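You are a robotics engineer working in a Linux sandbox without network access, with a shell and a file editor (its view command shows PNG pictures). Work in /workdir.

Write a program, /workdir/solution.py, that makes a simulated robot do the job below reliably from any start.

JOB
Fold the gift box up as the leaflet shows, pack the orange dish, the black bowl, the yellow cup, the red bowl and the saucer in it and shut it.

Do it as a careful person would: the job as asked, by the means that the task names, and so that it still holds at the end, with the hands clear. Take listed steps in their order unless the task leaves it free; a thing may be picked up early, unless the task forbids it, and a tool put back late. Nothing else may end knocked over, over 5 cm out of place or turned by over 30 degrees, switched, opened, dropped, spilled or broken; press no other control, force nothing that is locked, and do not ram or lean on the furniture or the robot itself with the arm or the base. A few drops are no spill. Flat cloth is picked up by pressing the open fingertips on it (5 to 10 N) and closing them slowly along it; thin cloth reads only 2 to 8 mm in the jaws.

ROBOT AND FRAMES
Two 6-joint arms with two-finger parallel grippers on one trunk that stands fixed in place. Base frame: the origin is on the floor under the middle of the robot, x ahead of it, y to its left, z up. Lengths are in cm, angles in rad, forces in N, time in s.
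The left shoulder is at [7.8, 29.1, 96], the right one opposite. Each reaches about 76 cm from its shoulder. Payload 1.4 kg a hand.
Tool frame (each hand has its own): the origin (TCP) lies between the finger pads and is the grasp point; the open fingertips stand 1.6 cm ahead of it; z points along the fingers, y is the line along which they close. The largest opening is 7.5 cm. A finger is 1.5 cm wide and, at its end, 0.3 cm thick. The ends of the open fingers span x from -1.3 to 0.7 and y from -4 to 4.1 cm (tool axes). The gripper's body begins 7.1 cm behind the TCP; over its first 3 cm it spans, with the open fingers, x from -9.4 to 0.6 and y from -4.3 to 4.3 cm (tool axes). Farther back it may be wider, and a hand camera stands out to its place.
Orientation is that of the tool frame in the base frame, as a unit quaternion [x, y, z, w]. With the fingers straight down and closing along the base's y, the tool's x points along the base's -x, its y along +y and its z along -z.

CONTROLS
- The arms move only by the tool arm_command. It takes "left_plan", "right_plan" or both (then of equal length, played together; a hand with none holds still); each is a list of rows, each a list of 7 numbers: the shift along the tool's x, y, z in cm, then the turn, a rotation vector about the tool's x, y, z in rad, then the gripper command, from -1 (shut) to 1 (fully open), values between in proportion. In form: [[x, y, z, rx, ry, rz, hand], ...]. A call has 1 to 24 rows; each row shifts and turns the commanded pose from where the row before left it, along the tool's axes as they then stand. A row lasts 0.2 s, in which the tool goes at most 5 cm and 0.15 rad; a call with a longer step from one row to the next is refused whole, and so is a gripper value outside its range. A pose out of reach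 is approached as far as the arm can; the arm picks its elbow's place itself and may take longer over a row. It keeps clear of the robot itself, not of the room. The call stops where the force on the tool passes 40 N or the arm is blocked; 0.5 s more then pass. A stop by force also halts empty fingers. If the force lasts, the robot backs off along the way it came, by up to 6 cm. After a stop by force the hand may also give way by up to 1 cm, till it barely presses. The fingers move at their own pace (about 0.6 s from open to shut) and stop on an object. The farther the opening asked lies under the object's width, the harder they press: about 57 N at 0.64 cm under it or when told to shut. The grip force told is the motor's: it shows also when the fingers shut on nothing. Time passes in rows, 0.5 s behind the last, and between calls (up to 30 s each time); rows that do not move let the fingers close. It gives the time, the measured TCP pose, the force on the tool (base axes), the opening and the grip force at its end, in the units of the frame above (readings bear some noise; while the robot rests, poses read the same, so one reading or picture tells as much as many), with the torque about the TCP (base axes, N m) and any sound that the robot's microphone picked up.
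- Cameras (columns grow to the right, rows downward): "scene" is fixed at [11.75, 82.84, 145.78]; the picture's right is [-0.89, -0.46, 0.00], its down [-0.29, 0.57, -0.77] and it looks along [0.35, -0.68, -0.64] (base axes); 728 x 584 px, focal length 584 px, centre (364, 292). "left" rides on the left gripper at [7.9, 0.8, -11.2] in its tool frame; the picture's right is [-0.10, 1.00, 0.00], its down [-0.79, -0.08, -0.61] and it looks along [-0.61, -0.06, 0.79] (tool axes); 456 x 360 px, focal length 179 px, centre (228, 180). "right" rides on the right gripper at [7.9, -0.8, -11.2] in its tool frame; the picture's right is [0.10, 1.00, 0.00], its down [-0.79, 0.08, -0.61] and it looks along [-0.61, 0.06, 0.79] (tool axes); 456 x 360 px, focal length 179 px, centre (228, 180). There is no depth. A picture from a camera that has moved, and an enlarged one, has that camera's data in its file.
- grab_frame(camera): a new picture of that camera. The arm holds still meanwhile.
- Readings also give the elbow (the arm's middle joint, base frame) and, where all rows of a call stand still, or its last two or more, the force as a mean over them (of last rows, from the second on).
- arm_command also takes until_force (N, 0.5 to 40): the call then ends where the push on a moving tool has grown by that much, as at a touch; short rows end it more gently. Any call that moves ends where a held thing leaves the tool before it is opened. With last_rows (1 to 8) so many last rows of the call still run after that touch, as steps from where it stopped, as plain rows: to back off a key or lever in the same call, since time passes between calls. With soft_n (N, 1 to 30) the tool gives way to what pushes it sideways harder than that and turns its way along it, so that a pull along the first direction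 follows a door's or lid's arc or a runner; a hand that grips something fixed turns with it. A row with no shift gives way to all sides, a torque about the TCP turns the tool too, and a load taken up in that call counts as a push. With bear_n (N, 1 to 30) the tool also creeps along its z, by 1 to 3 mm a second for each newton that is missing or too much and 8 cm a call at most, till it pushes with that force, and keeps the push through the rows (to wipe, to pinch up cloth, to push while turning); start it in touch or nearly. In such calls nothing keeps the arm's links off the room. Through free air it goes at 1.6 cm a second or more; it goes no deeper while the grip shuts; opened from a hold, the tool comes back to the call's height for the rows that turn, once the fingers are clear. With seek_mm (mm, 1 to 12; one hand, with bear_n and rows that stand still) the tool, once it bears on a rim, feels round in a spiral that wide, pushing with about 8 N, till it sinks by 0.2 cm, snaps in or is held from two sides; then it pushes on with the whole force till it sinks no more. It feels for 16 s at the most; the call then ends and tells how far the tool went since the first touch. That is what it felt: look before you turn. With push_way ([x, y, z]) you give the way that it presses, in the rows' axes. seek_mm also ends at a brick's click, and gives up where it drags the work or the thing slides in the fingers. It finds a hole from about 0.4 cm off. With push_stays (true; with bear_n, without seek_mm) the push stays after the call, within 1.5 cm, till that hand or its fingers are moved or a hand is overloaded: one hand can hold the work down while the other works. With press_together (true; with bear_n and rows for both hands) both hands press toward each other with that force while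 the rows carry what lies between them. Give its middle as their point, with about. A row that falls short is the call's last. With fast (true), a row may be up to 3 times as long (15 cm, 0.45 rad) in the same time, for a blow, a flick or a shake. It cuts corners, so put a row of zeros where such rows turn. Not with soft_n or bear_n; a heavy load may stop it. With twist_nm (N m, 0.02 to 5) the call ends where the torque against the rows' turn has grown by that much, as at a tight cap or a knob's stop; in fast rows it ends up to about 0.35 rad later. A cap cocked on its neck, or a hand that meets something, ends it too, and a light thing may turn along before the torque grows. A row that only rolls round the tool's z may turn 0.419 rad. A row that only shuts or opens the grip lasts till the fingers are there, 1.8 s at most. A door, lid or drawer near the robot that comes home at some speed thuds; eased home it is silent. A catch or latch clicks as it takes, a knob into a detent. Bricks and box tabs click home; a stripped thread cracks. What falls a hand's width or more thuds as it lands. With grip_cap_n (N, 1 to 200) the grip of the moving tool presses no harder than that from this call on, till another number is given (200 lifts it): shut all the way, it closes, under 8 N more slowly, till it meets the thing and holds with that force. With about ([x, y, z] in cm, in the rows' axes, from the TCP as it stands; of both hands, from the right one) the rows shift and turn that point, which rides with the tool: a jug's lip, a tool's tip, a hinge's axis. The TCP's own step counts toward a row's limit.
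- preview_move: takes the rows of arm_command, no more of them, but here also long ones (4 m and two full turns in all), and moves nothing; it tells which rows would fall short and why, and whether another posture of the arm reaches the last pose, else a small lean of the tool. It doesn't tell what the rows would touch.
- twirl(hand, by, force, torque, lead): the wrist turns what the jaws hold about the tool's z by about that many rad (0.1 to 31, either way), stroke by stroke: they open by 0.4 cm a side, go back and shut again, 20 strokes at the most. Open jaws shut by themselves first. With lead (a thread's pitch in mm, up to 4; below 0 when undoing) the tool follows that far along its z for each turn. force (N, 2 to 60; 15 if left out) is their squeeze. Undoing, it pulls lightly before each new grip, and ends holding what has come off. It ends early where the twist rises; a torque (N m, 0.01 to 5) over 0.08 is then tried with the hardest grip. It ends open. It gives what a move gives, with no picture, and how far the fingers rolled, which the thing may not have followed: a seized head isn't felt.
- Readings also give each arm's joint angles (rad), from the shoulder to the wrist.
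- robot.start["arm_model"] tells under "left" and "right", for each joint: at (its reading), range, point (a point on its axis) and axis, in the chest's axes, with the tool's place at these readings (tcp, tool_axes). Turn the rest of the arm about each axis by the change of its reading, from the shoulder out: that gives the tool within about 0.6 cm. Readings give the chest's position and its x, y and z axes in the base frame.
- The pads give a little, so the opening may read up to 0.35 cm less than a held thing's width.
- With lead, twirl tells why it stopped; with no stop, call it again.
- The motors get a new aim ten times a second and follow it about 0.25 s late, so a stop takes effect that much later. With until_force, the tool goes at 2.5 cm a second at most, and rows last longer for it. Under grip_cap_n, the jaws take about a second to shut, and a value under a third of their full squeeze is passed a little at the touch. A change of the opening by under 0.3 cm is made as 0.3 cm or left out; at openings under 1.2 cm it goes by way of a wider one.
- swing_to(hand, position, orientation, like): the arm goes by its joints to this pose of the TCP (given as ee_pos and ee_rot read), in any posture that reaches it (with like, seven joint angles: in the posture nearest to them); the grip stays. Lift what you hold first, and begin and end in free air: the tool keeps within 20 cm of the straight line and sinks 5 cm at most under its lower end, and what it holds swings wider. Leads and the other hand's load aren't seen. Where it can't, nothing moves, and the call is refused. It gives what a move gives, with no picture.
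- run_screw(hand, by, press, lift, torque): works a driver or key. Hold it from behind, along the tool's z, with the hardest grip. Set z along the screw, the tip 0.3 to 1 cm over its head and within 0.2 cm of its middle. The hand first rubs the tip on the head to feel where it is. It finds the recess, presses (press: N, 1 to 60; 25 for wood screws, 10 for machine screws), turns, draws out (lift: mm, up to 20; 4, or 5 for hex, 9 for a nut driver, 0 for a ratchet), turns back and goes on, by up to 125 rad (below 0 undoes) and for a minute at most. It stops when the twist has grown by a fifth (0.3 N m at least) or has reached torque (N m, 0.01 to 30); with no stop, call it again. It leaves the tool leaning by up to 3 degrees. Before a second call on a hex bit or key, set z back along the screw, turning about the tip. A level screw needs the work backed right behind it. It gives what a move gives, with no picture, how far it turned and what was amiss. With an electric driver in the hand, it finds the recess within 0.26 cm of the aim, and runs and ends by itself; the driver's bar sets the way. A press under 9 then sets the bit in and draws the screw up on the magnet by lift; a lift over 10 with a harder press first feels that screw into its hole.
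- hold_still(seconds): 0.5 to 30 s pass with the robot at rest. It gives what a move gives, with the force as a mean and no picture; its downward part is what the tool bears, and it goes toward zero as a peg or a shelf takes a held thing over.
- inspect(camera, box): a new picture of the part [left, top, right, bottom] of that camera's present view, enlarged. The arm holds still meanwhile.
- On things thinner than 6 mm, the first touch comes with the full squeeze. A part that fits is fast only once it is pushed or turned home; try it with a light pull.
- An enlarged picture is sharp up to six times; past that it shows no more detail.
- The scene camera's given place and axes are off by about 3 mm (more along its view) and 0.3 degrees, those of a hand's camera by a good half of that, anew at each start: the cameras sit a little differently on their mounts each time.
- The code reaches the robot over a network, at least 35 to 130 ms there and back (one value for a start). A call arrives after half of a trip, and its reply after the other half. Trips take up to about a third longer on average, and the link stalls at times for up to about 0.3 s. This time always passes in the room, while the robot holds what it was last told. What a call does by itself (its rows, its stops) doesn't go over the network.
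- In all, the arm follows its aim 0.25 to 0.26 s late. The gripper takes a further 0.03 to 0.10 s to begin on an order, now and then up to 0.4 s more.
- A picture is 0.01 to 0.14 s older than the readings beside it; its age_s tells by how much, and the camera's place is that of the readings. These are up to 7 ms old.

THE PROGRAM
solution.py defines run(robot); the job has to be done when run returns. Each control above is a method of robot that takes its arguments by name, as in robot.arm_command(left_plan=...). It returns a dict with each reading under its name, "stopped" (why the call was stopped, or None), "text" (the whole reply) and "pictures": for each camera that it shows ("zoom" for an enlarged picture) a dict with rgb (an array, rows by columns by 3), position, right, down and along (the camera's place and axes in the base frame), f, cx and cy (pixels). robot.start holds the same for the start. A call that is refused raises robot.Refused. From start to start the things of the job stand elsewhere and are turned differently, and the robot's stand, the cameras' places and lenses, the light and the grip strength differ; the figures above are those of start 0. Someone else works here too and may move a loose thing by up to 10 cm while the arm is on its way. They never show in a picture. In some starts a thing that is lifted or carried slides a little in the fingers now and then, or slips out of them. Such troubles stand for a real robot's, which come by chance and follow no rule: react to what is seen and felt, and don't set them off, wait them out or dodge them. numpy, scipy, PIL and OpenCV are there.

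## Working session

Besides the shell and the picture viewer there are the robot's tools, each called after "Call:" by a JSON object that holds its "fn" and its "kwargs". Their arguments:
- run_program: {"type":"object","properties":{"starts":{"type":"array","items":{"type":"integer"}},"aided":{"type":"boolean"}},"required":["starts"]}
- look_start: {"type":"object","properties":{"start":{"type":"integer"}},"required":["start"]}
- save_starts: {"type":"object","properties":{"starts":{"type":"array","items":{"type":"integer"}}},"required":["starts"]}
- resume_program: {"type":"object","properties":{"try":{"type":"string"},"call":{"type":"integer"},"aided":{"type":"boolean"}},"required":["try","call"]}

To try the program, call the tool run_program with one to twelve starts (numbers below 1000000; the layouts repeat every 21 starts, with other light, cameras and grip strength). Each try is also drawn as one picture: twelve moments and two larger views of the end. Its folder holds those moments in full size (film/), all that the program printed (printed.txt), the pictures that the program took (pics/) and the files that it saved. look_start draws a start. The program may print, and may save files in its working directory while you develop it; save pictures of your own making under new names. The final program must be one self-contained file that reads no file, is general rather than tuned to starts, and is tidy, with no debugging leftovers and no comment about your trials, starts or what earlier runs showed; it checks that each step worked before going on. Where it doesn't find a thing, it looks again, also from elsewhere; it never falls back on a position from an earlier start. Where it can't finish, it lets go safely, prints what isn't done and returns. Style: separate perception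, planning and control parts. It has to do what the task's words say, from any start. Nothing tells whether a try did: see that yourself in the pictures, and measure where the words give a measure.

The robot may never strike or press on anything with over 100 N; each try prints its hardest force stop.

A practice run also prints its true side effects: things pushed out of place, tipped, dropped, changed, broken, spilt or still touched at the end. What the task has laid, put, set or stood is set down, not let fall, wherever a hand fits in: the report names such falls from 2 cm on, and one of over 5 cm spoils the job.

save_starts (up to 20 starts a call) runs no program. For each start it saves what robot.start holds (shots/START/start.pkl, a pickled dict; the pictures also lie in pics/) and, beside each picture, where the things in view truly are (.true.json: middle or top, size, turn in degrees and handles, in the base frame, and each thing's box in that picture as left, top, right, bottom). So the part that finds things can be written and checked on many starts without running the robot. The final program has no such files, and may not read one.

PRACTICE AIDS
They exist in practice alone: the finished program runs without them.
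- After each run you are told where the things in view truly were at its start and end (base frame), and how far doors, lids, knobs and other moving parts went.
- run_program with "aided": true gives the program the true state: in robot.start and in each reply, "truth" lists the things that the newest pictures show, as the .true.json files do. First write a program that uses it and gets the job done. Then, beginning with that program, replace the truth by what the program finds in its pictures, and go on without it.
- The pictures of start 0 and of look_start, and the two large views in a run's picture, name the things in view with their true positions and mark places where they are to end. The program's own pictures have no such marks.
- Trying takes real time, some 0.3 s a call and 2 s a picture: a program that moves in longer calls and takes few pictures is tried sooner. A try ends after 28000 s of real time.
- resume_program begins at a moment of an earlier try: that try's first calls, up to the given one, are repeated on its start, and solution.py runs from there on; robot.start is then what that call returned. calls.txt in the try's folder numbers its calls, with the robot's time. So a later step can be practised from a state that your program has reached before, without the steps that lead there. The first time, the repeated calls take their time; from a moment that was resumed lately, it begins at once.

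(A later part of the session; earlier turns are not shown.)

Call:
{"fn": "run_program", "kwargs": {"starts": [32,35,39,17,21,22,25,30,34,36,37,33], "aided": true}}

```text
start 32: the program ran to its end; ended at 1710 s after 741 calls; force stops 2, the hardest at 40 N; side effects: none; picture: runs/086_start32/film.png
truly, at the start (base frame, cm): gift box middle [51.8, -9.2, 74.1], turned 19.0 degrees; orange dish middle [48.4, -34.7, 74.9], turned 5.0 degrees; gift box inside top [51.7, -9.0, 74.3], turned 19.0 degrees; black bowl middle [72.3, -36.2, 75.0], turned 138.0 degrees; yellow cup middle [60.5, -34.8, 75.1], turned 158.0 degrees; red bowl middle [57.8, 27.0, 75.0], turned 52.0 degrees; saucer middle [75.0, 30.9, 74.8], turned 150.0 degrees; gift box left front ear middle [45.3, -23.2, 74.1], turned to -0.0 degrees (shut 90.0, open 0.0); gift box left side middle [41.6, -12.6, 74.1], turned to -0.0 degrees (shut 90.0, open 0.0); gift box lid flap middle [41.5, 21.3, 74.1], turned to 0.0 degrees (shut 90.0, open 0.0); gift box left back ear middle [38.1, -2.0, 74.1], turned to 0.0 degrees (shut 90.0, open 0.0); gift box front wall middle [55.4, -19.8, 74.1], turned to -0.0 degrees (shut 90.0, open 0.0); gift box wall top middle [56.3, -22.5, 74.1], turned to -0.0 degrees (shut 90.0, open 0.0); gift box inner wall middle [57.2, -25.2, 74.1], turned to -0.0 degrees (shut 90.0, open 0.0); gift box back wall middle [48.2, 1.5, 74.1], turned to -0.0 degrees (shut 90.0, open 0.0); gift box left lid wing middle [35.5, 8.8, 74.1], turned to 0.0 degrees (shut 90.0, open 0.0)
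truly, at the end (base frame, cm): gift box middle [46.4, 1.0, 74.1], turned 0.0 degrees; orange dish middle [43.2, -2.4, 75.2], turned 49.0 degrees; gift box inside top [46.4, 1.2, 74.3], turned 0.0 degrees; black bowl middle [42.7, 6.3, 75.3], turned 14.0 degrees; yellow cup middle [49.6, -2.9, 75.4], turned 141.0 degrees; red bowl middle [50.7, 5.8, 75.3], turned 173.0 degrees; saucer middle [46.8, 1.7, 75.1], turned 92.0 degrees; gift box left back ear middle [41.1, 9.4, 76.7], turned to 89.4 degrees (shut 90.0, open 0.0)
truly, parts that move: gift box left front ear turns from 90 (shut) to 0 (open) degrees: -0 at the start, -20.8 to 146.5 on the way, 89.6 at the end; gift box left side turns from 90 (shut) to 0 (open) degrees: -0 at the start, -0 to 145.6 on the way, 89.6 at the end; gift box lid flap turns from 90 (shut) to 0 (open) degrees: 0 at the start, 0 to 131.3 on the way, 87.5 at the end; gift box left back ear turns from 90 (shut) to 0 (open) degrees: 0 at the start, -21.1 to 148.4 on the way, 89.4 at the end; gift box front wall turns from 90 (shut) to 0 (open) degrees: -0 at the start, -0.2 to 90.5 on the way, 89.4 at the end; gift box wall top turns from 90 (shut) to 0 (open) degrees: -0 at the start, -0 to 108.3 on the way, 86.7 at the end; gift box inner wall turns from 90 (shut) to 0 (open) degrees: -0 at the start, -0.1 to 109.1 on the way, 92.5 at the end; gift box back wall turns from 90 (shut) to 0 (open) degrees: -0 at the start, -17.9 to 90.5 on the way, 90.5 at the end

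start 35: the program ran to its end; ended at 1636 s after 712 calls; force stops 0; side effects: none; picture: runs/086_start35/film.png
truly, at the start (base frame, cm): gift box middle [48.1, -16.6, 74.1], turned -16.0 degrees; orange dish middle [37.0, -42.9, 74.9], turned 39.0 degrees; gift box inside top [48.1, -16.4, 74.3], turned -16.0 degrees; black bowl middle [43.7, -51.9, 75.0], turned 136.0 degrees; yellow cup middle [45.1, -41.3, 75.1], turned -38.0 degrees; red bowl middle [59.2, 31.5, 75.0], turned -141.0 degrees; saucer middle [36.8, 18.1, 74.8], turned -75.0 degrees; gift box left front ear middle [34.7, -24.5, 74.1], turned to -0.0 degrees (shut 90.0, open 0.0); gift box inner wall middle [43.5, -32.9, 74.1], turned to -0.0 degrees (shut 90.0, open 0.0); gift box wall top middle [44.3, -30.2, 74.1], turned to -0.0 degrees (shut 90.0, open 0.0); gift box front wall middle [45.1, -27.4, 74.1], turned to -0.0 degrees (shut 90.0, open 0.0); gift box left back ear middle [40.7, -2.9, 74.1], turned to 0.0 degrees (shut 90.0, open 0.0); gift box left side middle [37.7, -13.7, 74.1], turned to -0.0 degrees (shut 90.0, open 0.0); gift box left lid wing middle [44.7, 7.5, 74.1], turned to 0.0 degrees (shut 90.0, open 0.0); gift box right front ear middle [55.4, -30.3, 74.1], turned to -0.0 degrees (shut 90.0, open 0.0); gift box back wall middle [51.1, -5.7, 74.1], turned to -0.0 degrees (shut 90.0, open 0.0)
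truly, at the end (base frame, cm): gift box middle [37.7, 1.0, 74.1], turned -8.0 degrees; orange dish middle [34.8, 6.4, 75.2], turned -10.0 degrees; gift box inside top [37.7, 1.1, 74.3], turned -8.0 degrees; black bowl middle [33.6, -2.2, 75.3], turned -179.0 degrees; yellow cup middle [40.6, -3.3, 75.4], turned 97.0 degrees; red bowl middle [41.8, 5.1, 75.3], turned -67.0 degrees; saucer middle [37.3, 2.0, 75.1], turned 128.0 degrees; gift box left back ear middle [33.7, 10.0, 76.7], turned to 89.4 degrees (shut 90.0, open 0.0); gift box wall top middle [36.5, -7.3, 79.3], turned to 82.6 degrees (shut 90.0, open 0.0); gift box back wall middle [39.0, 9.6, 76.7], turned to 87.6 degrees (shut 90.0, open 0.0); gift box front wall middle [36.4, -7.6, 76.7], turned to 89.5 degrees (shut 90.0, open 0.0); gift box left front ear middle [31.3, -6.5, 76.7], turned to 89.6 degrees (shut 90.0, open 0.0); gift box inner wall middle [36.5, -6.9, 76.8], turned to 96.5 degrees (shut 90.0, open 0.0); gift box lid flap middle [36.6, -6.5, 77.1], turned to 87.1 degrees (shut 90.0, open 0.0)
truly, parts that move: gift box left front ear turns from 90 (shut) to 0 (open) degrees: -0 at the start, -14.7 to 147.9 on the way, 89.6 at the end; gift box inner wall turns from 90 (shut) to 0 (open) degrees: -0 at the start, -0.1 to 109.8 on the way, 96.5 at the end; gift box wall top turns from 90 (shut) to 0 (open) degrees: -0 at the start, -0.9 to 93.4 on the way, 82.6 at the end; gift box front wall turns from 90 (shut) to 0 (open) degrees: -0 at the start, -0.2 to 90.5 on the way, 89.5 at the end; gift box left back ear turns from 90 (shut) to 0 (open) degrees: 0 at the start, -14.9 to 147.9 on the way, 89.4 at the end; gift box left side turns from 90 (shut) to 0 (open) degrees: -0 at the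 start, -0 to 143.2 on the way, 89.6 at the end; gift box left lid wing turns from 90 (shut) to 0 (open) degrees: 0 at the start, 0 to 159.7 on the way, 94.3 at the end; gift box right front ear turns from 90 (shut) to 0 (open) degrees: -0 at the start, -6.6 to 146.5 on the way, 89.6 at the end

start 39: the program ran to its end; ended at 1496 s after 654 calls; force stops 0; side effects: none; picture: runs/086_start39/film.png
truly, at the start (base frame, cm): gift box middle [51.8, 2.6, 74.1], turned 25.0 degrees; orange dish middle [36.8, -24.2, 74.9], turned -56.0 degrees; gift box inside top [51.7, 2.7, 74.3], turned 25.0 degrees; black bowl middle [47.6, -36.3, 75.0], turned -155.0 degrees; yellow cup middle [69.4, -21.4, 75.1], turned 77.0 degrees; red bowl middle [44.4, 44.8, 75.0], turned -105.0 degrees; saucer middle [52.5, 40.9, 74.8], turned -20.0 degrees; gift box left lid wing middle [33.6, 18.6, 74.1], turned to 0.0 degrees (shut 90.0, open 0.0); gift box left back ear middle [37.3, 8.1, 74.1], turned to 0.0 degrees (shut 90.0, open 0.0); gift box lid middle [42.5, 22.4, 74.1], turned to 0.0 degrees (shut 90.0, open 0.0); gift box lid flap middle [38.1, 31.7, 74.1], turned to 0.0 degrees (shut 90.0, open 0.0); gift box back wall middle [47.0, 12.7, 74.1], turned to -0.0 degrees (shut 90.0, open 0.0); gift box left side middle [42.1, -2.0, 74.1], turned to -0.0 degrees (shut 90.0, open 0.0); gift box right lid wing middle [51.1, 26.8, 74.1], turned to 0.0 degrees (shut 90.0, open 0.0); gift box right back ear middle [56.7, 17.2, 74.1], turned to 0.0 degrees (shut 90.0, open 0.0); gift box left front ear middle [46.9, -12.2, 74.1], turned to -0.0 degrees (shut 90.0, open 0.0)
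truly, at the end (base frame, cm): gift box middle [43.5, 0.5, 74.1], turned 0.0 degrees; orange dish middle [39.8, 5.1, 75.2], turned -101.0 degrees; gift box inside top [43.5, 0.6, 74.3], turned 0.0 degrees; black bowl middle [46.8, -4.2, 75.3], turned -21.0 degrees; yellow cup middle [45.9, 4.9, 75.4], turned 56.0 degrees; red bowl middle [40.0, -3.9, 75.3], turned -60.0 degrees; saucer middle [43.9, 0.6, 75.1], turned -109.0 degrees; gift box left back ear middle [38.2, 8.8, 76.7], turned to 89.4 degrees (shut 90.0, open 0.0); gift box back wall middle [43.5, 9.2, 76.7], turned to 87.6 degrees (shut 90.0, open 0.0)
truly, parts that move: gift box left lid wing turns from 90 (shut) to 0 (open) degrees: 0 at the start, 0 to 168 on the way, 99.2 at the end; gift box left back ear turns from 90 (shut) to 0 (open) degrees: 0 at the start, -23.1 to 147.5 on the way, 89.4 at the end; gift box lid turns from 90 (shut) to 0 (open) degrees: 0 at the start, -1.2 to 92.5 on the way, 92.5 at the end; gift box lid flap turns from 90 (shut) to 0 (open) degrees: 0 at the start, 0 to 126.7 on the way, 87.2 at the end; gift box back wall turns from 90 (shut) to 0 (open) degrees: -0 at the start, -4.8 to 87.6 on the way, 87.6 at the end; gift box left side turns from 90 (shut) to 0 (open) degrees: -0 at the start, -0 to 146.3 on the way, 89.6 at the end; gift box right lid wing turns from 90 (shut) to 0 (open) degrees: 0 at the start, 0 to 165.5 on the way, 98 at the end; gift box right back ear turns from 90 (shut) to 0 (open) degrees: 0 at the start, -16.8 to 146.4 on the way, 85.9 at the end

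start 17: the program ran to its end; ended at 1574 s after 706 calls; force stops 1, the hardest at 40 N; side effects: none; picture: runs/086_start17/film.png
truly, at the start (base frame, cm): gift box middle [50.0, -9.0, 74.1], turned -16.0 degrees; orange dish middle [50.1, -37.1, 74.9], turned 125.0 degrees; gift box inside top [50.1, -8.8, 74.3], turned -16.0 degrees; black bowl middle [33.1, -26.4, 75.0], turned -53.0 degrees; yellow cup middle [35.6, -45.6, 75.1], turned 33.0 degrees; red bowl middle [45.7, 41.7, 75.0], turned 123.0 degrees; saucer middle [47.7, 28.5, 74.8], turned 4.0 degrees; gift box left lid wing middle [47.0, 15.1, 74.1], turned to 0.0 degrees (shut 90.0, open 0.0); gift box lid flap middle [59.1, 21.9, 74.1], turned to 0.0 degrees (shut 90.0, open 0.0); gift box inner wall middle [45.2, -25.2, 74.1], turned to -0.0 degrees (shut 90.0, open 0.0); gift box wall top middle [46.0, -22.5, 74.1], turned to -0.0 degrees (shut 90.0, open 0.0)
truly, at the end (base frame, cm): gift box middle [44.1, 0.4, 74.1], turned -1.0 degrees; orange dish middle [40.9, 5.3, 75.2], turned 80.0 degrees; gift box inside top [44.1, 0.6, 74.3], turned -1.0 degrees; black bowl middle [40.8, -3.2, 75.3], turned -39.0 degrees; yellow cup middle [48.1, -3.8, 75.4], turned 169.0 degrees; red bowl middle [47.8, 5.9, 75.3], turned -12.0 degrees; saucer middle [44.5, 1.2, 75.1], turned -86.0 degrees; gift box left back ear middle [39.0, 8.8, 76.7], turned to 89.4 degrees (shut 90.0, open 0.0)
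truly, parts that move: gift box left lid wing turns from 90 (shut) to 0 (open) degrees: 0 at the start, 0 to 161.3 on the way, 95.1 at the end; gift box lid flap turns from 90 (shut) to 0 (open) degrees: 0 at the start, 0 to 130.7 on the way, 87.3 at the end; gift box inner wall turns from 90 (shut) to 0 (open) degrees: -0 at the start, -0 to 108 on the way, 92.5 at the end; gift box wall top turns from 90 (shut) to 0 (open) degrees: -0 at the start, -0 to 98.2 on the way, 86.7 at the end; gift box left side turns from 90 (shut) to 0 (open) degrees: -0 at the start, -0 to 144.1 on the way, 89.6 at the end; gift box left front ear turns from 90 (shut) to 0 (open) degrees: -0 at the start, -17.2 to 146.7 on the way, 89.6 at the end; gift box left back ear turns from 90 (shut) to 0 (open) degrees: 0 at the start, -17.5 to 146.6 on the way, 89.4 at the end; gift box front wall turns from 90 (shut) to 0 (open) degrees: -0 at the start, -0.4 to 90.5 on the way, 89.4 at the end

start 21: the program ran to its end; ended at 2306 s after 1053 calls; force stops 0; side effects: none; picture: runs/086_start21/film.png
truly, at the start (base frame, cm): gift box middle [51.2, 4.3, 74.1], turned 8.0 degrees; orange dish middle [56.5, -29.2, 74.9], turned -166.0 degrees; gift box inside top [51.2, 4.5, 74.3], turned 8.0 degrees; black bowl middle [36.7, -19.3, 75.0], turned -70.0 degrees; yellow cup middle [68.0, -25.7, 75.1], turned -158.0 degrees; red bowl middle [47.4, 53.7, 75.0], turned -51.0 degrees; saucer middle [54.1, 42.8, 74.8], turned 88.0 degrees; gift box lid flap middle [46.9, 36.2, 74.1], turned to 0.0 degrees (shut 90.0, open 0.0); gift box left lid wing middle [38.6, 25.0, 74.1], turned to 0.0 degrees (shut 90.0, open 0.0); gift box lid middle [48.2, 26.0, 74.1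], turned to 0.0 degrees (shut 90.0, open 0.0); gift box left back ear middle [39.1, 13.9, 74.1], turned to 0.0 degrees (shut 90.0, open 0.0)
truly, at the end (base frame, cm): 
truly, parts that move: gift box lid flap turns from 90 (shut) to 0 (open) degrees: 0 at the start, 0 to 128.6 on the way, 75.8 at the end; gift box left lid wing turns from 90 (shut) to 0 (open) degrees: 0 at the start, 0 to 163.2 on the way, 96.4 at the end; gift box lid turns from 90 (shut) to 0 (open) degrees: 0 at the start, -1.2 to 10.7 on the way, -0.9 at the end; gift box left back ear turns from 90 (shut) to 0 (open) degrees: 0 at the start, -6.5 to 147.3 on the way, 86.6 at the end; gift box left side turns from 90 (shut) to 0 (open) degrees: -0 at the start, -0 to 137.3 on the way, 88.9 at the end; gift box back wall turns from 90 (shut) to 0 (open) degrees: -0 at the start, -4.7 to 46 on the way, 35.6 at the end; gift box left front ear turns from 90 (shut) to 0 (open) degrees: -0 at the start, -6.5 to 146.8 on the way, 89.6 at the end; gift box front wall turns from 90 (shut) to 0 (open) degrees: -0 at the start, -0.5 to 90.5 on the way, 89.5 at the end

start 22: the program ran to its end; ended at 1646 s after 734 calls; force stops 1, the hardest at 40 N; side effects: none; picture: runs/086_start22/film.png
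truly, at the start (base frame, cm): gift box middle [46.9, 8.1, 74.1], turned -1.0 degrees; orange dish middle [35.5, -24.7, 74.9], turned -146.0 degrees; gift box inside top [46.9, 8.3, 74.3], turned -1.0 degrees; black bowl middle [45.4, -35.2, 75.0], turned -136.0 degrees; yellow cup middle [57.2, -22.0, 75.1], turned -6.0 degrees; red bowl middle [43.4, 53.2, 75.0], turned -4.0 degrees; saucer middle [29.4, 41.1, 74.8], turned 9.0 degrees; gift box left back ear middle [36.4, 19.5, 74.1], turned to 0.0 degrees (shut 90.0, open 0.0); gift box left side middle [36.2, 8.4, 74.1], turned to -0.0 degrees (shut 90.0, open 0.0); gift box left lid wing middle [37.7, 30.6, 74.1], turned to 0.0 degrees (shut 90.0, open 0.0); gift box back wall middle [47.1, 19.4, 74.1], turned to -0.0 degrees (shut 90.0, open 0.0); gift box left front ear middle [35.9, -2.9, 74.1], turned to -0.0 degrees (shut 90.0, open 0.0); gift box lid middle [47.4, 30.1, 74.1], turned to 0.0 degrees (shut 90.0, open 0.0); gift box front wall middle [46.6, -3.1, 74.1], turned to -0.0 degrees (shut 90.0, open 0.0); gift box wall top middle [46.6, -6.0, 74.1], turned to -0.0 degrees (shut 90.0, open 0.0); gift box right back ear middle [57.8, 19.1, 74.1], turned to 0.0 degrees (shut 90.0, open 0.0)
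truly, at the end (base frame, cm): gift box middle [38.5, -0.4, 74.1], turned -9.0 degrees; orange dish middle [35.5, 5.1, 75.2], turned 169.0 degrees; gift box inside top [38.6, -0.3, 74.3], turned -9.0 degrees; black bowl middle [41.6, -5.1, 75.3], turned -18.0 degrees; yellow cup middle [34.8, -3.5, 75.4], turned 130.0 degrees; red bowl middle [42.4, 3.8, 75.3], turned -138.0 degrees; saucer middle [38.7, -0.4, 75.1], turned 39.0 degrees; gift box wall top middle [37.3, -8.7, 79.3], turned to 84.3 degrees (shut 90.0, open 0.0); gift box left back ear middle [34.6, 8.6, 76.7], turned to 89.4 degrees (shut 90.0, open 0.0); gift box left front ear middle [32.1, -7.9, 76.7], turned to 89.6 degrees (shut 90.0, open 0.0); gift box front wall middle [37.2, -9.0, 76.7], turned to 89.5 degrees (shut 90.0, open 0.0); gift box inner wall middle [37.3, -8.3, 76.8], turned to 94.8 degrees (shut 90.0, open 0.0); gift box lid flap middle [37.4, -7.9, 77.3], turned to 87.7 degrees (shut 90.0, open 0.0); gift box back wall middle [39.9, 8.2, 76.7], turned to 87.5 degrees (shut 90.0, open 0.0)
truly, parts that move: gift box left back ear turns from 90 (shut) to 0 (open) degrees: 0 at the start, -17 to 147.2 on the way, 89.4 at the end; gift box left side turns from 90 (shut) to 0 (open) degrees: -0 at the start, -0 to 143.9 on the way, 89.6 at the end; gift box left lid wing turns from 90 (shut) to 0 (open) degrees: 0 at the start, 0 to 165.1 on the way, 97.3 at the end; gift box back wall turns from 90 (shut) to 0 (open) degrees: -0 at the start, -4.4 to 88.5 on the way, 87.5 at the end; gift box left front ear turns from 90 (shut) to 0 (open) degrees: -0 at the start, -16.7 to 147.1 on the way, 89.6 at the end; gift box lid turns from 90 (shut) to 0 (open) degrees: 0 at the start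, -1 to 91.9 on the way, 91.9 at the end; gift box front wall turns from 90 (shut) to 0 (open) degrees: -0 at the start, -0.3 to 90.5 on the way, 89.5 at the end; gift box wall top turns from 90 (shut) to 0 (open) degrees: -0 at the start, -0 to 97.7 on the way, 84.3 at the end

start 25: the program ran to its end; ended at 1597 s after 691 calls; force stops 1, the hardest at 40 N; side effects: none; picture: runs/086_start25/film.png
truly, at the start (base frame, cm): gift box middle [44.7, -2.4, 74.1], turned -14.0 degrees; orange dish middle [52.4, -34.6, 74.9], turned -89.0 degrees; gift box inside top [44.8, -2.3, 74.3], turned -14.0 degrees; black bowl middle [60.9, -31.2, 75.0], turned 56.0 degrees; yellow cup middle [39.5, -29.2, 75.1], turned -43.0 degrees; red bowl middle [43.8, 39.5, 75.0], turned -51.0 degrees; saucer middle [34.6, 34.2, 74.8], turned -95.0 degrees; gift box left back ear middle [37.0, 11.0, 74.1], turned to 0.0 degrees (shut 90.0, open 0.0); gift box left lid wing middle [40.7, 21.5, 74.1], turned to 0.0 degrees (shut 90.0, open 0.0); gift box left side middle [34.3, 0.2, 74.1], turned to -0.0 degrees (shut 90.0, open 0.0); gift box back wall middle [47.4, 8.5, 74.1], turned to -0.0 degrees (shut 90.0, open 0.0); gift box lid middle [50.0, 18.8, 74.1], turned to 0.0 degrees (shut 90.0, open 0.0); gift box left front ear middle [31.6, -10.8, 74.1], turned to -0.0 degrees (shut 90.0, open 0.0); gift box lid flap middle [52.5, 28.8, 74.1], turned to 0.0 degrees (shut 90.0, open 0.0); gift box right back ear middle [57.8, 5.8, 74.1], turned to 0.0 degrees (shut 90.0, open 0.0); gift box front wall middle [42.0, -13.3, 74.1], turned to -0.0 degrees (shut 90.0, open 0.0)
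truly, at the end (base frame, cm): gift box middle [44.3, 0.0, 74.1], turned 3.0 degrees; orange dish middle [39.1, -1.7, 75.2], turned -150.0 degrees; gift box inside top [44.2, 0.2, 74.3], turned 3.0 degrees; red bowl middle [49.1, -1.1, 75.3], turned 158.0 degrees; saucer middle [44.1, -2.5, 75.1], turned 179.0 degrees; gift box left back ear middle [38.5, 8.1, 76.7], turned to 89.4 degrees (shut 90.0, open 0.0); gift box wall top middle [44.6, -8.3, 79.3], turned to 88.7 degrees (shut 90.0, open 0.0)
truly, parts that move: gift box left back ear turns from 90 (shut) to 0 (open) degrees: 0 at the start, -9.9 to 146.4 on the way, 89.4 at the end; gift box left lid wing turns from 90 (shut) to 0 (open) degrees: 0 at the start, 0 to 160 on the way, 87.7 at the end; gift box left side turns from 90 (shut) to 0 (open) degrees: -0 at the start, -0 to 140 on the way, 89.2 at the end; gift box back wall turns from 90 (shut) to 0 (open) degrees: -0 at the start, -3.6 to 90.6 on the way, 89.5 at the end; gift box lid turns from 90 (shut) to 0 (open) degrees: 0 at the start, -1.2 to 87.9 on the way, 87.6 at the end; gift box left front ear turns from 90 (shut) to 0 (open) degrees: -0 at the start, -10 to 146.7 on the way, 89.6 at the end; gift box lid flap turns from 90 (shut) to 0 (open) degrees: 0 at the start, 0 to 133.4 on the way, 90.6 at the end; gift box right back ear turns from 90 (shut) to 0 (open) degrees: 0 at the start, -9.2 to 146.3 on the way, 85.9 at the end

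start 30: the program ran to its end; ended at 1769 s after 753 calls; force stops 1, the hardest at 40 N; side effects: none; picture: runs/086_start30/film.png
truly, at the start (base frame, cm): gift box middle [43.9, -7.2, 74.1], turned 12.0 degrees; orange dish middle [53.6, -37.1, 74.9], turned -129.0 degrees; gift box inside top [43.9, -7.0, 74.3], turned 12.0 degrees; black bowl middle [34.3, -36.7, 75.0], turned 159.0 degrees; yellow cup middle [57.1, -29.7, 75.1], turned -83.0 degrees; red bowl middle [39.4, 33.4, 75.0], turned -132.0 degrees; saucer middle [40.1, 48.9, 74.8], turned -29.0 degrees; gift box left front ear middle [35.9, -20.5, 74.1], turned to -0.0 degrees (shut 90.0, open 0.0); gift box left side middle [33.5, -9.5, 74.1], turned to -0.0 degrees (shut 90.0, open 0.0); gift box front wall middle [46.4, -18.2, 74.1], turned to -0.0 degrees (shut 90.0, open 0.0); gift box wall top middle [47.0, -21.0, 74.1], turned to -0.0 degrees (shut 90.0, open 0.0); gift box inner wall middle [47.6, -23.8, 74.1], turned to -0.0 degrees (shut 90.0, open 0.0); gift box left back ear middle [31.1, 1.4, 74.1], turned to 0.0 degrees (shut 90.0, open 0.0); gift box right front ear middle [56.8, -15.9, 74.1], turned to -0.0 degrees (shut 90.0, open 0.0); gift box back wall middle [41.5, 3.8, 74.1], turned to -0.0 degrees (shut 90.0, open 0.0); gift box right side middle [54.4, -4.9, 74.1], turned to -0.0 degrees (shut 90.0, open 0.0)
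truly, at the end (base frame, cm): gift box middle [43.3, -0.3, 74.1], turned 1.0 degrees; orange dish middle [39.1, 4.2, 75.2], turned 123.0 degrees; gift box inside top [43.3, -0.1, 74.3], turned 1.0 degrees; black bowl middle [40.0, -4.5, 75.3], turned -155.0 degrees; yellow cup middle [47.1, -3.8, 75.4], turned -69.0 degrees; red bowl middle [47.2, 5.0, 75.3], turned 91.0 degrees; saucer middle [43.1, 0.9, 75.1], turned -119.0 degrees; gift box wall top middle [43.5, -8.7, 79.3], turned to 82.0 degrees (shut 90.0, open 0.0); gift box left back ear middle [37.9, 7.9, 76.7], turned to 89.4 degrees (shut 90.0, open 0.0)
truly, parts that move: gift box left front ear turns from 90 (shut) to 0 (open) degrees: -0 at the start, -6.7 to 147.2 on the way, 89.6 at the end; gift box left side turns from 90 (shut) to 0 (open) degrees: -0 at the start, -0 to 139.3 on the way, 89.6 at the end; gift box front wall turns from 90 (shut) to 0 (open) degrees: -0 at the start, -0.3 to 90.5 on the way, 89.5 at the end; gift box wall top turns from 90 (shut) to 0 (open) degrees: -0 at the start, -0.6 to 96.9 on the way, 82 at the end; gift box inner wall turns from 90 (shut) to 0 (open) degrees: -0 at the start, -0 to 109.1 on the way, 97.2 at the end; gift box left back ear turns from 90 (shut) to 0 (open) degrees: 0 at the start, -6.7 to 147 on the way, 89.4 at the end; gift box right front ear turns from 90 (shut) to 0 (open) degrees: -0 at the start, -5.6 to 144.8 on the way, 89.6 at the end; gift box back wall turns from 90 (shut) to 0 (open) degrees: -0 at the start, -0.4 to 89.7 on the way, 89.7 at the end

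start 34: the program ran to its end; ended at 1491 s after 662 calls; force stops 0; side effects: none; picture: runs/086_start34/film.png
truly, at the start (base frame, cm): gift box middle [46.7, -8.6, 74.1], turned 11.0 degrees; orange dish middle [40.8, -37.9, 74.9], turned -76.0 degrees; gift box inside top [46.6, -8.4, 74.3], turned 11.0 degrees; black bowl middle [31.0, -29.6, 75.0], turned 138.0 degrees; yellow cup middle [72.0, -30.0, 75.1], turned 108.0 degrees; red bowl middle [31.2, 30.7, 75.0], turned 173.0 degrees; saucer middle [65.3, 42.0, 74.8], turned -60.0 degrees; gift box left lid wing middle [32.9, 11.4, 74.1], turned to 0.0 degrees (shut 90.0, open 0.0); gift box left front ear middle [38.3, -21.7, 74.1], turned to -0.0 degrees (shut 90.0, open 0.0); gift box left side middle [36.2, -10.6, 74.1], turned to -0.0 degrees (shut 90.0, open 0.0); gift box left back ear middle [34.0, 0.3, 74.1], turned to 0.0 degrees (shut 90.0, open 0.0); gift box lid middle [42.5, 13.0, 74.1], turned to 0.0 degrees (shut 90.0, open 0.0); gift box front wall middle [48.8, -19.6, 74.1], turned to -0.0 degrees (shut 90.0, open 0.0); gift box wall top middle [49.4, -22.4, 74.1], turned to -0.0 degrees (shut 90.0, open 0.0); gift box back wall middle [44.5, 2.5, 74.1], turned to -0.0 degrees (shut 90.0, open 0.0); gift box lid flap middle [40.5, 23.0, 74.1], turned to 0.0 degrees (shut 90.0, open 0.0)
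truly, at the end (base frame, cm): gift box middle [37.5, 0.1, 74.1], turned -9.0 degrees; orange dish middle [35.0, 6.1, 75.2], turned -119.0 degrees; gift box inside top [37.5, 0.2, 74.3], turned -9.0 degrees; black bowl middle [40.2, -4.4, 75.3], turned -88.0 degrees; yellow cup middle [33.1, -3.0, 75.4], turned 174.0 degrees; red bowl middle [42.2, 4.6, 75.3], turned 38.0 degrees; saucer middle [36.4, 1.1, 75.1], turned -59.0 degrees; gift box left back ear middle [33.6, 9.2, 76.7], turned to 89.4 degrees (shut 90.0, open 0.0); gift box wall top middle [36.1, -8.2, 79.3], turned to 85.7 degrees (shut 90.0, open 0.0); gift box front wall middle [36.0, -8.5, 76.7], turned to 89.5 degrees (shut 90.0, open 0.0); gift box back wall middle [38.9, 8.7, 76.7], turned to 87.5 degrees (shut 90.0, open 0.0); gift box left front ear middle [30.9, -7.3, 76.7], turned to 89.6 degrees (shut 90.0, open 0.0); gift box inner wall middle [36.2, -7.8, 76.8], turned to 93.4 degrees (shut 90.0, open 0.0); gift box lid flap middle [36.2, -7.4, 77.3], turned to 87.7 degrees (shut 90.0, open 0.0)
truly, parts that move: gift box left lid wing turns from 90 (shut) to 0 (open) degrees: 0 at the start, 0 to 164.8 on the way, 97.2 at the end; gift box left front ear turns from 90 (shut) to 0 (open) degrees: -0 at the start, -6.7 to 147.7 on the way, 89.6 at the end; gift box left side turns from 90 (shut) to 0 (open) degrees: -0 at the start, -0 to 139.2 on the way, 89.6 at the end; gift box left back ear turns from 90 (shut) to 0 (open) degrees: 0 at the start, -6.7 to 147.3 on the way, 89.4 at the end; gift box lid turns from 90 (shut) to 0 (open) degrees: 0 at the start, -1.1 to 92.2 on the way, 92 at the end; gift box front wall turns from 90 (shut) to 0 (open) degrees: -0 at the start, -0.2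 to 90.5 on the way, 89.5 at the end; gift box wall top turns from 90 (shut) to 0 (open) degrees: -0 at the start, -0.2 to 100.7 on the way, 85.7 at the end; gift box back wall turns from 90 (shut) to 0 (open) degrees: -0 at the start, -0.8 to 87.5 on the way, 87.5 at the end

start 36: the program ran to its end; ended at 1578 s after 670 calls; force stops 0; side effects: none; picture: runs/086_start36/film.png
truly, at the start (base frame, cm): gift box middle [49.4, -4.7, 74.1], turned 7.0 degrees; orange dish middle [45.8, -30.5, 74.9], turned -124.0 degrees; gift box inside top [49.4, -4.5, 74.3], turned 7.0 degrees; black bowl middle [72.3, -35.3, 75.0], turned 88.0 degrees; yellow cup middle [44.6, -38.6, 75.1], turned -158.0 degrees; red bowl middle [54.9, 39.7, 75.0], turned -21.0 degrees; saucer middle [42.3, 36.7, 74.8], turned -15.0 degrees; gift box lid flap middle [45.3, 27.2, 74.1], turned to 0.0 degrees (shut 90.0, open 0.0); gift box left lid wing middle [37.0, 16.1, 74.1], turned to 0.0 degrees (shut 90.0, open 0.0); gift box lid middle [46.6, 17.0, 74.1], turned to 0.0 degrees (shut 90.0, open 0.0); gift box right lid wing middle [56.2, 18.6, 74.1], turned to 0.0 degrees (shut 90.0, open 0.0); gift box left front ear middle [40.2, -17.2, 74.1], turned to -0.0 degrees (shut 90.0, open 0.0)
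truly, at the end (base frame, cm): gift box middle [45.9, 0.2, 74.1], turned 0.0 degrees; gift box inside top [45.9, 0.3, 74.3], turned 0.0 degrees; gift box left back ear middle [40.5, 8.5, 76.7], turned to 89.4 degrees (shut 90.0, open 0.0)
truly, parts that move: gift box lid flap turns from 90 (shut) to 0 (open) degrees: 0 at the start, 0 to 131.8 on the way, 87.6 at the end; gift box left lid wing turns from 90 (shut) to 0 (open) degrees: 0 at the start, 0 to 165 on the way, 97.6 at the end; gift box lid turns from 90 (shut) to 0 (open) degrees: 0 at the start, -1 to 92.1 on the way, 92.1 at the end; gift box right lid wing turns from 90 (shut) to 0 (open) degrees: 0 at the start, 0 to 167.5 on the way, 99.3 at the end; gift box left front ear turns from 90 (shut) to 0 (open) degrees: -0 at the start, -23.7 to 147.8 on the way, 89.6 at the end; gift box inner wall turns from 90 (shut) to 0 (open) degrees: -0 at the start, -0 to 109.4 on the way, 91.5 at the end; gift box wall top turns from 90 (shut) to 0 (open) degrees: -0 at the start, -0.1 to 96.7 on the way, 87.7 at the end; gift box front wall turns from 90 (shut) to 0 (open) degrees: -0 at the start, -0.3 to 90.5 on the way, 89.4 at the end

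start 37: the program ran to its end; ended at 680 s after 245 calls; force stops 0; side effects: none; picture: runs/086_start37/film.png
truly, at the start (base frame, cm): gift box middle [41.8, -14.6, 74.1], turned -4.0 degrees; orange dish middle [28.5, -40.2, 74.9], turned -94.0 degrees; gift box inside top [41.8, -14.5, 74.3], turned -4.0 degrees; black bowl middle [37.1, -46.5, 75.0], turned -145.0 degrees; yellow cup middle [53.4, -38.6, 75.1], turned 91.0 degrees; red bowl middle [23.5, 6.7, 75.0], turned -155.0 degrees; saucer middle [53.0, 27.8, 74.8], turned 16.0 degrees; gift box left lid wing middle [33.5, 8.2, 74.1], turned to 0.0 degrees (shut 90.0, open 0.0); gift box left back ear middle [31.8, -2.8, 74.1], turned to 0.0 degrees (shut 90.0, open 0.0); gift box left front ear middle [30.5, -25.2, 74.1], turned to -0.0 degrees (shut 90.0, open 0.0); gift box wall top middle [41.0, -28.7, 74.1], turned to -0.0 degrees (shut 90.0, open 0.0); gift box inner wall middle [40.8, -31.6, 74.1], turned to -0.0 degrees (shut 90.0, open 0.0); gift box front wall middle [41.1, -25.9, 74.1], turned to -0.0 degrees (shut 90.0, open 0.0); gift box lid middle [43.2, 7.2, 74.1], turned to 0.0 degrees (shut 90.0, open 0.0); gift box back wall middle [42.5, -3.4, 74.1], turned to -0.0 degrees (shut 90.0, open 0.0); gift box left side middle [31.1, -14.0, 74.1], turned to -0.0 degrees (shut 90.0, open 0.0)
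truly, at the end (base frame, cm): gift box middle [35.1, -9.7, 74.2], turned -19.0 degrees; orange dish middle [28.5, -40.2, 74.9], turned -94.0 degrees; gift box inside top [35.2, -9.6, 74.3], turned -19.0 degrees; black bowl middle [37.1, -46.5, 75.0], turned -145.0 degrees; yellow cup middle [53.4, -38.6, 75.1], turned 91.0 degrees; red bowl middle [23.5, 6.7, 75.0], turned -155.0 degrees; saucer middle [53.0, 27.8, 74.8], turned 16.0 degrees; gift box right front ear middle [39.7, -23.1, 76.7], turned to -0.4 degrees (shut 90.0, open 0.0); gift box inner wall middle [29.8, -25.7, 74.9], turned to 15.7 degrees (shut 90.0, open 0.0); gift box wall top middle [30.7, -23.1, 74.2], turned to 0.2 degrees (shut 90.0, open 0.0); gift box front wall middle [31.6, -20.4, 74.2], turned to 0.4 degrees (shut 90.0, open 0.0); gift box right side middle [43.3, -12.5, 76.7], turned to 80.7 degrees (shut 90.0, open 0.0); gift box left front ear middle [22.7, -17.4, 76.4], turned to -0.0 degrees (shut 90.0, open 0.0); gift box left side middle [26.3, -6.7, 76.4], turned to 61.7 degrees (shut 90.0, open 0.0); gift box lid flap middle [45.4, 20.8, 74.2], turned to 0.3 degrees (shut 90.0, open 0.0); gift box right back ear middle [46.8, -1.9, 76.7], turned to -0.1 degrees (shut 90.0, open 0.0)
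truly, parts that move: gift box left lid wing turns from 90 (shut) to 0 (open) degrees: 0 at the start, 0 to 0.2 on the way, 0.2 at the end; gift box left back ear turns from 90 (shut) to 0 (open) degrees: 0 at the start, 0 to 0.1 on the way, 0 at the end; gift box left front ear turns from 90 (shut) to 0 (open) degrees: -0 at the start, -0 to -0 on the way, -0 at the end; gift box wall top turns from 90 (shut) to 0 (open) degrees: -0 at the start, -0 to 11.4 on the way, 0.2 at the end; gift box inner wall turns from 90 (shut) to 0 (open) degrees: -0 at the start, -0 to 34.9 on the way, 15.7 at the end; gift box front wall turns from 90 (shut) to 0 (open) degrees: -0 at the start, -0.3 to 0.9 on the way, 0.4 at the end; gift box lid turns from 90 (shut) to 0 (open) degrees: 0 at the start, 0 to 0.1 on the way, 0 at the end; gift box back wall turns from 90 (shut) to 0 (open) degrees: -0 at the start, -0.1 to 0.3 on the way, -0 at the end

start 33: the program ran to its end; ended at 1313 s after 536 calls; force stops 1, the hardest at 40 N; side effects: none; picture: runs/086_start33/film.png
truly, at the start (base frame, cm): gift box middle [29.0, -5.3, 74.1], turned -2.0 degrees; orange dish middle [53.2, -29.3, 74.9], turned 68.0 degrees; gift box inside top [29.0, -5.2, 74.3], turned -2.0 degrees; black bowl middle [50.5, -42.7, 75.0], turned -93.0 degrees; yellow cup middle [29.2, -35.4, 75.1], turned -56.0 degrees; red bowl middle [24.3, 41.3, 75.0], turned -146.0 degrees; saucer middle [43.3, 30.5, 74.8], turned -75.0 degrees; gift box lid flap middle [30.0, 26.8, 74.1], turned to 0.0 degrees (shut 90.0, open 0.0); gift box right lid wing middle [39.4, 16.6, 74.1], turned to 0.0 degrees (shut 90.0, open 0.0); gift box lid middle [29.7, 16.6, 74.1], turned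 to 0.0 degrees (shut 90.0, open 0.0); gift box left lid wing middle [20.0, 17.2, 74.1], turned to 0.0 degrees (shut 90.0, open 0.0); green wheel cover middle [44.5, -90.0, 77.5], turned -88.0 degrees; gift box inner wall middle [28.5, -22.3, 74.1], turned to -0.0 degrees (shut 90.0, open 0.0); gift box wall top middle [28.6, -19.5, 74.1], turned to -0.0 degrees (shut 90.0, open 0.0)
truly, at the end (base frame, cm): gift box middle [34.2, -7.4, 74.1], turned -9.0 degrees; orange dish middle [31.4, -1.7, 75.2], turned -81.0 degrees; gift box inside top [34.3, -7.2, 74.3], turned -9.0 degrees; black bowl middle [50.5, -42.7, 75.0], turned -93.0 degrees; yellow cup middle [29.2, -35.4, 75.1], turned -56.0 degrees; red bowl middle [24.3, 41.3, 75.0], turned -146.0 degrees; saucer middle [43.3, 30.5, 74.8], turned -75.0 degrees; gift box left back ear middle [30.3, 1.8, 76.7], turned to 87.2 degrees (shut 90.0, open 0.0); gift box left side middle [26.2, -6.1, 76.7], turned to 89.1 degrees (shut 90.0, open 0.0); gift box back wall middle [36.0, 3.2, 75.7], turned to 37.4 degrees (shut 90.0, open 0.0); gift box right back ear middle [40.9, 0.2, 76.7], turned to 85.1 degrees (shut 90.0, open 0.0); gift box left lid wing middle [29.8, 11.9, 84.0], turned to 95.9 degrees (shut 90.0, open 0.0); gift box lid middle [37.3, 11.6, 82.2], turned to -0.3 degrees (shut 90.0, open 0.0); gift box wall top middle [32.9, -15.6, 79.3], turned to 85.9 degrees (shut 90.0, open 0.0); gift box right side middle [42.3, -8.7, 76.7], turned to 89.1 degrees (shut 90.0, open 0.0); gift box left front ear middle [27.7, -14.8, 76.7], turned to 89.6 degrees (shut 90.0, open 0.0)
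truly, parts that move: gift box lid flap turns from 90 (shut) to 0 (open) degrees: 0 at the start, 0 to 125.2 on the way, 72.7 at the end; gift box right lid wing turns from 90 (shut) to 0 (open) degrees: 0 at the start, 0 to 158.8 on the way, 94.2 at the end; gift box lid turns from 90 (shut) to 0 (open) degrees: 0 at the start, -1.1 to 11.1 on the way, -0.3 at the end; gift box left lid wing turns from 90 (shut) to 0 (open) degrees: 0 at the start, 0 to 162.6 on the way, 95.9 at the end; gift box inner wall turns from 90 (shut) to 0 (open) degrees: -0 at the start, -0.1 to 108.6 on the way, 93.2 at the end; gift box wall top turns from 90 (shut) to 0 (open) degrees: -0 at the start, -0 to 99.7 on the way, 85.9 at the end; gift box back wall turns from 90 (shut) to 0 (open) degrees: -0 at the start, -1.6 to 37.4 on the way, 37.4 at the end; gift box right back ear turns from 90 (shut) to 0 (open) degrees: 0 at the start, -22.4 to 145.1 on the way, 85.1 at the end
```

```bash
cd /workdir; cut -c1-200 runs/086_start37/log.txt; echo ------; tail -25 runs/086_start33/log.txt | cut -c1-250; echo -----; grep -n "Pack\|Push\|Park\|Draw\|Slide" runs/086_start21/log.txt | cut -c1-220 | head -30; tail -22 runs/086_start21/log.txt | cut -c1-220
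```

```text
begin 42,-15,-3(e0.3)  ['orange dish', 'black bowl', 'yellow cup', 'red bowl', 'saucer']
0 Prise ns r(0.0,-1.0,-0.2,0.7) 64s 41,-15,-4(e0.3) ns 17/17  
12 Bend ns r(0.0,-1.0,0.0) 22s 42,-15,-4(e0.3) ns 61/63  
22 Prise iw r(0.0,1.0,0.0,0.8) 32s 42,-15,-4(e0.5) iw 16±2/16  
35 Prise fs r(5.8,1.0,-0.2,0.6) 44s 42,-15,-4(e0.2) fs 9/12  
59 Prise fs r(0.0,1.0,-0.2,0.5) 19s 43,-15,1(e0.1) fs 9±2/9  nofit[61]
70 Drag box r(2.1) 33s 39,-12,-15(e0.2)  want [ 38. -12. -20.] yaw/-15.0 
85 Prise fs r(0.0,1.0,0.0,0.6) 40s 39,-12,-15(e0.3) fs 20±2/20  
100 Bend fs r(0.0,1.0,0.0) 28s 39,-11,-15(e0.3) fs 63/64  
112 Flatten fs r(0.0,1.0,0.0,0.5) 27s 38,-11,-16(e0.3) fs 76/79  
121 Flatten fs r(0.0,1.0,0.0,0.6) 33s 35,-10,-19(e0.3) fs 77/81  
  ! park the red bowl: the red bowl isn't where it was
134 Park rb r(0.0,0.7) 12s 35,-10,-19(e0.3)   at None want [ 18.8 -42.4] true [-16.  12.   1.] tilt 0 
  ! park the red bowl: the red bowl isn't where it was
141 Park rb r(0.0,0.7) 16s 35,-10,-19(e0.3)   at None want [ 18.8 -42.3] true [-16.1  12.1   1. ] tilt 0 
  ! park the red bowl: the red bowl isn't where it was
149 Park rb r(0.0,0.7) 16s 35,-10,-19(e0.3)   at None want [ 18.8 -42.3] true [-16.2  12.1   1. ] tilt 0 
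  ! park the red bowl: the red bowl isn't where it was
157 Park rb r(0.0,0.7) 16s 35,-10,-19(e0.3)   at None want [ 18.7 -42.2] true [-16.2  12.1   1. ] tilt 0 
  ! park the red bowl: the red bowl isn't where it was
165 Park rb r(0.0,0.7) 16s 35,-10,-19(e0.3)   at None want [ 18.7 -42.2] true [-16.2  12.1   1. ] tilt 0 
  ! park the red bowl: the red bowl isn't where it was
173 Park rb r(0.3,0.7) 16s 35,-10,-19(e0.3)   at None want [ 18.7 -42.2] true [-16.2  12.1   1. ] tilt 0 
  ! park the red bowl: the red bowl isn't where it was
181 Park rb r(0.0,0.7) 16s 35,-10,-19(e0.3)   at None want [ 18.7 -42.2] true [-16.2  12.1   1. ] tilt 0 
  ! park the red bowl: the red bowl isn't where it was
189 Park rb r(0.0,0.7) 16s 35,-10,-19(e0.3)   at None want [ 18.7 -42.2] true [-16.2  12.1   1. ] tilt 0 
  ! park the red bowl: the red bowl isn't where it was
197 Park rb r(0.3,0.7) 17s 35,-10,-19(e0.3)   at None want [ 18.7 -42.2] true [-16.2  12.1   1. ] tilt 0 
  ! park the red bowl: the red bowl isn't where it was
205 Park rb r(0.0,0.7) 16s 35,-10,-19(e0.3)   at None want [ 18.7 -42.2] true [-16.2  12.1   1. ] tilt 0 
  ! park the red bowl: the red bowl isn't where it was
213 Park rb r(0.3,0.7) 16s 35,-10,-19(e0.3)   at None want [ 18.7 -42.2] true [-16.2  12.1   1. ] tilt 0 
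  ! park the red bowl: the red bowl isn't where it was
221 Park rb r(0.5,0.7) 16s 35,-10,-19(e0.3)   at None want [ 18.7 -42.2] true [-16.2  12.1   1. ] tilt 0 
  ! park the red bowl: the red bowl isn't where it was
229 Park rb r(0.0,0.7) 16s 35,-10,-19(e0.3)   at None want [ 18.7 -42.2] true [-16.2  12.1   1. ] tilt 0 
  ! park the red bowl: the red bowl isn't where it was
237 Park rb r(0.3,0.7) 16s 35,-10,-19(e0.3)   at None want [ 18.7 -42.2] true [-16.2  12.1   1. ] tilt 0 
245 Park rb r(0.5,0.7) 0s 35,-10,-19(e0.3)   at [-15.9  12.    0. ] want [ 18.7 -42.2] true [-16.2  12.1   1. ] tilt 0 
le "solution.py", line 3328, in work
    if not self.step():
           ~~~~~~~~~^^
  File "solution.py", line 3498, in step
    return orig(self)
  File "solution.py", line 3318, in step
    self.carry_out(task)
    ~~~~~~~~~~~~~~^^^^^^
  File "solution.py", line 3458, in carry_out
    try: _carry_out(self,task)
         ~~~~~~~~~~^^^^^^^^^^^
  File "solution.py", line 3290, in carry_out
    raise Failed(f"no attempt to {task} has worked")
sol.Failed: no attempt to park the red bowl has worked

end 245 t680 wall 1043
------
394 Prise Fw l(0.4,-1.0,0.0,0.7) 30s 39,-8,9(e0.5) Fw 12±2/11  
409 Prise Fw l(0.4,-1.0,0.0,0.5) 32s 37,-8,9(e0.5) Fw 14±3/14  
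   432 STOP row 9 (left hand): the force on the tool passed its
      l dev [2.  0.4 0.9] 2.2 0.06 W2 9 20
423 Bend Fw l(0.4,-1.0,0.0) 22s 37,-8,9(e1.3) Fw 14/74  
435 Flatten Fw l(-1.4,-1.0,0.0,0.5) 26s 35,-8,10(e0.4) Fw 90/94  
444 Slide box r(3.1) 22s 35,-8,-9(e0.4)  want [ 35.  -8. -10.] yaw/-10.0 
453 Prise flap l(-3.5,-1.0,-0.2,0.8) 32s 35,-8,-9(e0.5) flap 16/17  
465 Bend flap l(0.0,-1.0,0.0) 23s 35,-8,-9(e0.6) flap 60/59  
473 Flatten flap l(0.0,-1.0,-0.3,0.6) 30s 35,-8,-9(e0.6) flap 72/73  
485 Lift bw l(0.0,-1.0,-0.3) 37s 35,-7,-9(e0.7) bw 10 lid 2±2/-1  
501 Push lid l(0.0,-1.0,0.0,-0.8) 36s 35,-7,-9(e0.5) bw 36±2 lid 1±3/-0  
514 Pack od r(5.5,0.0) 42s 35,-7,-9(e0.6)   at [-3.7  5.1  0.3] want [-3.7  4.9] true [-4.1  4.9  1.2] tilt 0 
olution.py", line 3498, in step
    return orig(self)
  File "solution.py", line 3316, in step
    task = self.planner.plan(self.box)
  File "solution.py", line 2333, in plan
    return task if self.choose_transfer(task, box) < cost + 4 else self.parking(task.name, box)
                                                                   ~~~~~~~~~~~~^^^^^^^^^^^^^^^^
  File "solution.py", line 2249, in parking
    raise Failed(f"the {name} can't be moved")
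sol.Failed: the black bowl can't be moved

end 536 t1313 wall 1855
-----
18:203 Park bb r(0.0,0.0) 38s 45,11,38(e0.6)   at [-27.9 -38.4   0. ] want [-27.5 -38.7] true [-27.  -38.7   1. ] tilt 0 
29:390 Slide box r(3.1) 20s 56,-8,30(e0.7)  want [56. -8. 30.] yaw/30.0 
34:440 Slide box r(3.1) 19s 56,-8,39(e0.6)  want [56. -8. 40.] yaw/39.0 
38:483 Slide box r(3.1) 24s 47,-0,1(e0.4)  want [47.  0.  0.] yaw/1.0 
43:541 Push lid l(0.0,-1.0,0.0,-0.8) 76s 47,-18,28(e0.5) bw 44/46 lid 3/1  nofit[554, 559, 560, 561, 562, 564, 565, 566]
44:567 Pack od r(5.5,0.0) 48s 47,-18,28(e0.3)   at [-3.8  4.9  0.3] want [-3.7  4.9] true [-3.4  4.6  1.2] tilt 0 
45:587 Pack bb r(0.8,0.0) 39s 47,-18,28(e0.4)   at [-4.6 -3.9  0.3] want [-3.7 -3.8] true [-4.  -4.1  1.3] tilt 0 
46:605 Pack yc r(5.0,0.7) 31s 47,-18,28(e0.4)   at [ 3.3 -3.3  0.3] want [ 3.6 -3.7] true [ 3.6 -3.1  1.4] tilt 0 
47:623 Slide box r(3.1) 18s 47,0,10(e0.4)  want [47.  0. 10.] yaw/9.0 
49:632 Pack rb l(3.9,0.0) 23s 47,0,10(e0.4)   at None want [3.8 5. ] true [21.9 52.4  1. ] tilt 180 
51:650 Pack rb l(0.8,0.6) 22s 47,0,10(e0.6)   at None want [3.8 5. ] true [22.3 52.4  1. ] tilt 180 
53:668 Pack rb l(0.5,0.6) 22s 47,0,10(e0.6)   at None want [3.8 5. ] true [22.2 52.3  1. ] tilt 180 
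54:685 Slide box r(3.1) 16s 47,4,-0(e0.5)  want [47.  4.  0.] yaw/0.0 
56:694 Pack rb l(1.0,0.6) 20s 47,4,-0(e0.5)   at None want [3.8 5. ] true [12.7 51.6  1. ] tilt 180 
58:711 Pack rb l(1.0,0.6) 20s 47,4,-0(e0.5)   at None want [3.8 5. ] true [13.8 51.8  1. ] tilt 180 
60:729 Pack rb l(0.8,0.6) 20s 47,4,-0(e0.5)   at None want [3.8 5. ] true [14.1 52.   1. ] tilt 179 
61:745 Slide box r(3.1) 22s 47,0,10(e0.6)  want [47.  0. 10.] yaw/10.0 
63:754 Pack rb l(0.3,0.6) 20s 47,0,10(e0.6)   at None want [3.8 5. ] true [23.8 52.3  1. ] tilt 180 
65:772 Pack rb l(0.3,0.7) 23s 47,0,10(e0.5)   at None want [3.8 5. ] true [23.9 52.3  1. ] tilt 180 
67:787 Pack rb l(0.3,0.7) 21s 47,0,10(e0.6)   at None want [3.8 5. ] true [25.3 52.4  1. ] tilt 180 
68:805 Slide box r(3.1) 16s 47,4,-0(e0.6)  want [47.  4.  0.] yaw/0.0 
70:814 Pack rb l(0.3,0.7) 21s 47,4,-0(e0.6)   at None want [3.8 5. ] true [16.8 52.4  1. ] tilt 180 
72:832 Pack rb l(0.3,0.7) 19s 47,4,-0(e0.5)   at None want [3.8 5. ] true [16.4 52.7  1. ] tilt 180 
74:850 Park rb l(0.0,0.7) 21s 47,4,-0(e0.5)   at None want [-4.4 46.1] true [16.4 52.7  1. ] tilt 180 
76:869 Park rb l(0.0,0.7) 21s 47,4,-0(e0.5)   at None want [-4.4 46.1] true [18.  53.1  1. ] tilt 180 
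78:886 Park rb l(0.0,0.7) 18s 47,4,-0(e0.5)   at None want [-2.3 42.1] true [18.8 53.8  1. ] tilt 180 
79:901 Draw rb l(0.3,0.5,1.0) 34s 47,4,-0(e0.5)   at None want [-4.3 46.1] true [18.8 53.8  1. ] tilt 180 
80:923 Draw rb l(0.3,0.5,1.0) 34s 47,4,-0(e0.5)   at None want [-4.3 46.1] true [19. 54.  1.] tilt 180 
81:944 Draw rb l(0.3,0.5,1.0) 35s 47,4,-0(e0.5)   at None want [-4.3 46.1] true [19.3 54.   1. ] tilt 180 
82:966 Draw rb l(0.3,0.5,1.0) 35s 47,4,-0(e0.5)   at None want [-4.3 46.1] true [19.4 53.9  1. ] tilt 180 
923 Draw rb l(0.3,0.5,1.0) 34s 47,4,-0(e0.5)   at None want [-4.3 46.1] true [19. 54.  1.] tilt 180 
944 Draw rb l(0.3,0.5,1.0) 35s 47,4,-0(e0.5)   at None want [-4.3 46.1] true [19.3 54.   1. ] tilt 180 
966 Draw rb l(0.3,0.5,1.0) 35s 47,4,-0(e0.5)   at None want [-4.3 46.1] true [19.4 53.9  1. ] tilt 180 
988 Draw rb l(0.5,0.5,1.0) 36s 47,4,-0(e0.5)   at None want [-4.3 46.1] true [19.5 54.   1. ] tilt 180 
1010 Draw rb l(0.3,0.5,1.0) 36s 47,4,-0(e0.5)   at None want [-4.3 46.1] true [19.5 54.   1. ] tilt 180 
1033 Draw rb l(0.3,0.5,1.0) 37s 47,4,-0(e0.5)   at None want [-4.3 46.1] true [19.7 54.   1. ] tilt 180 
Traceback (most recent call last):
  File "solution.py", line 3484, in run
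    main(JOB)
    ~~~~^^^^^
  File "solution.py", line 3500, in main
    job.work()
    ~~~~~~~~^^
  File "solution.py", line 3328, in work
    if not self.step():
           ~~~~~~~~~^^
  File "solution.py", line 3497, in step
    if self.rig.robot.n>1050: raise SystemError
                              ^^^^^^^^^^^^^^^^^
SystemError

end 1053 t2306 wall 2792
```

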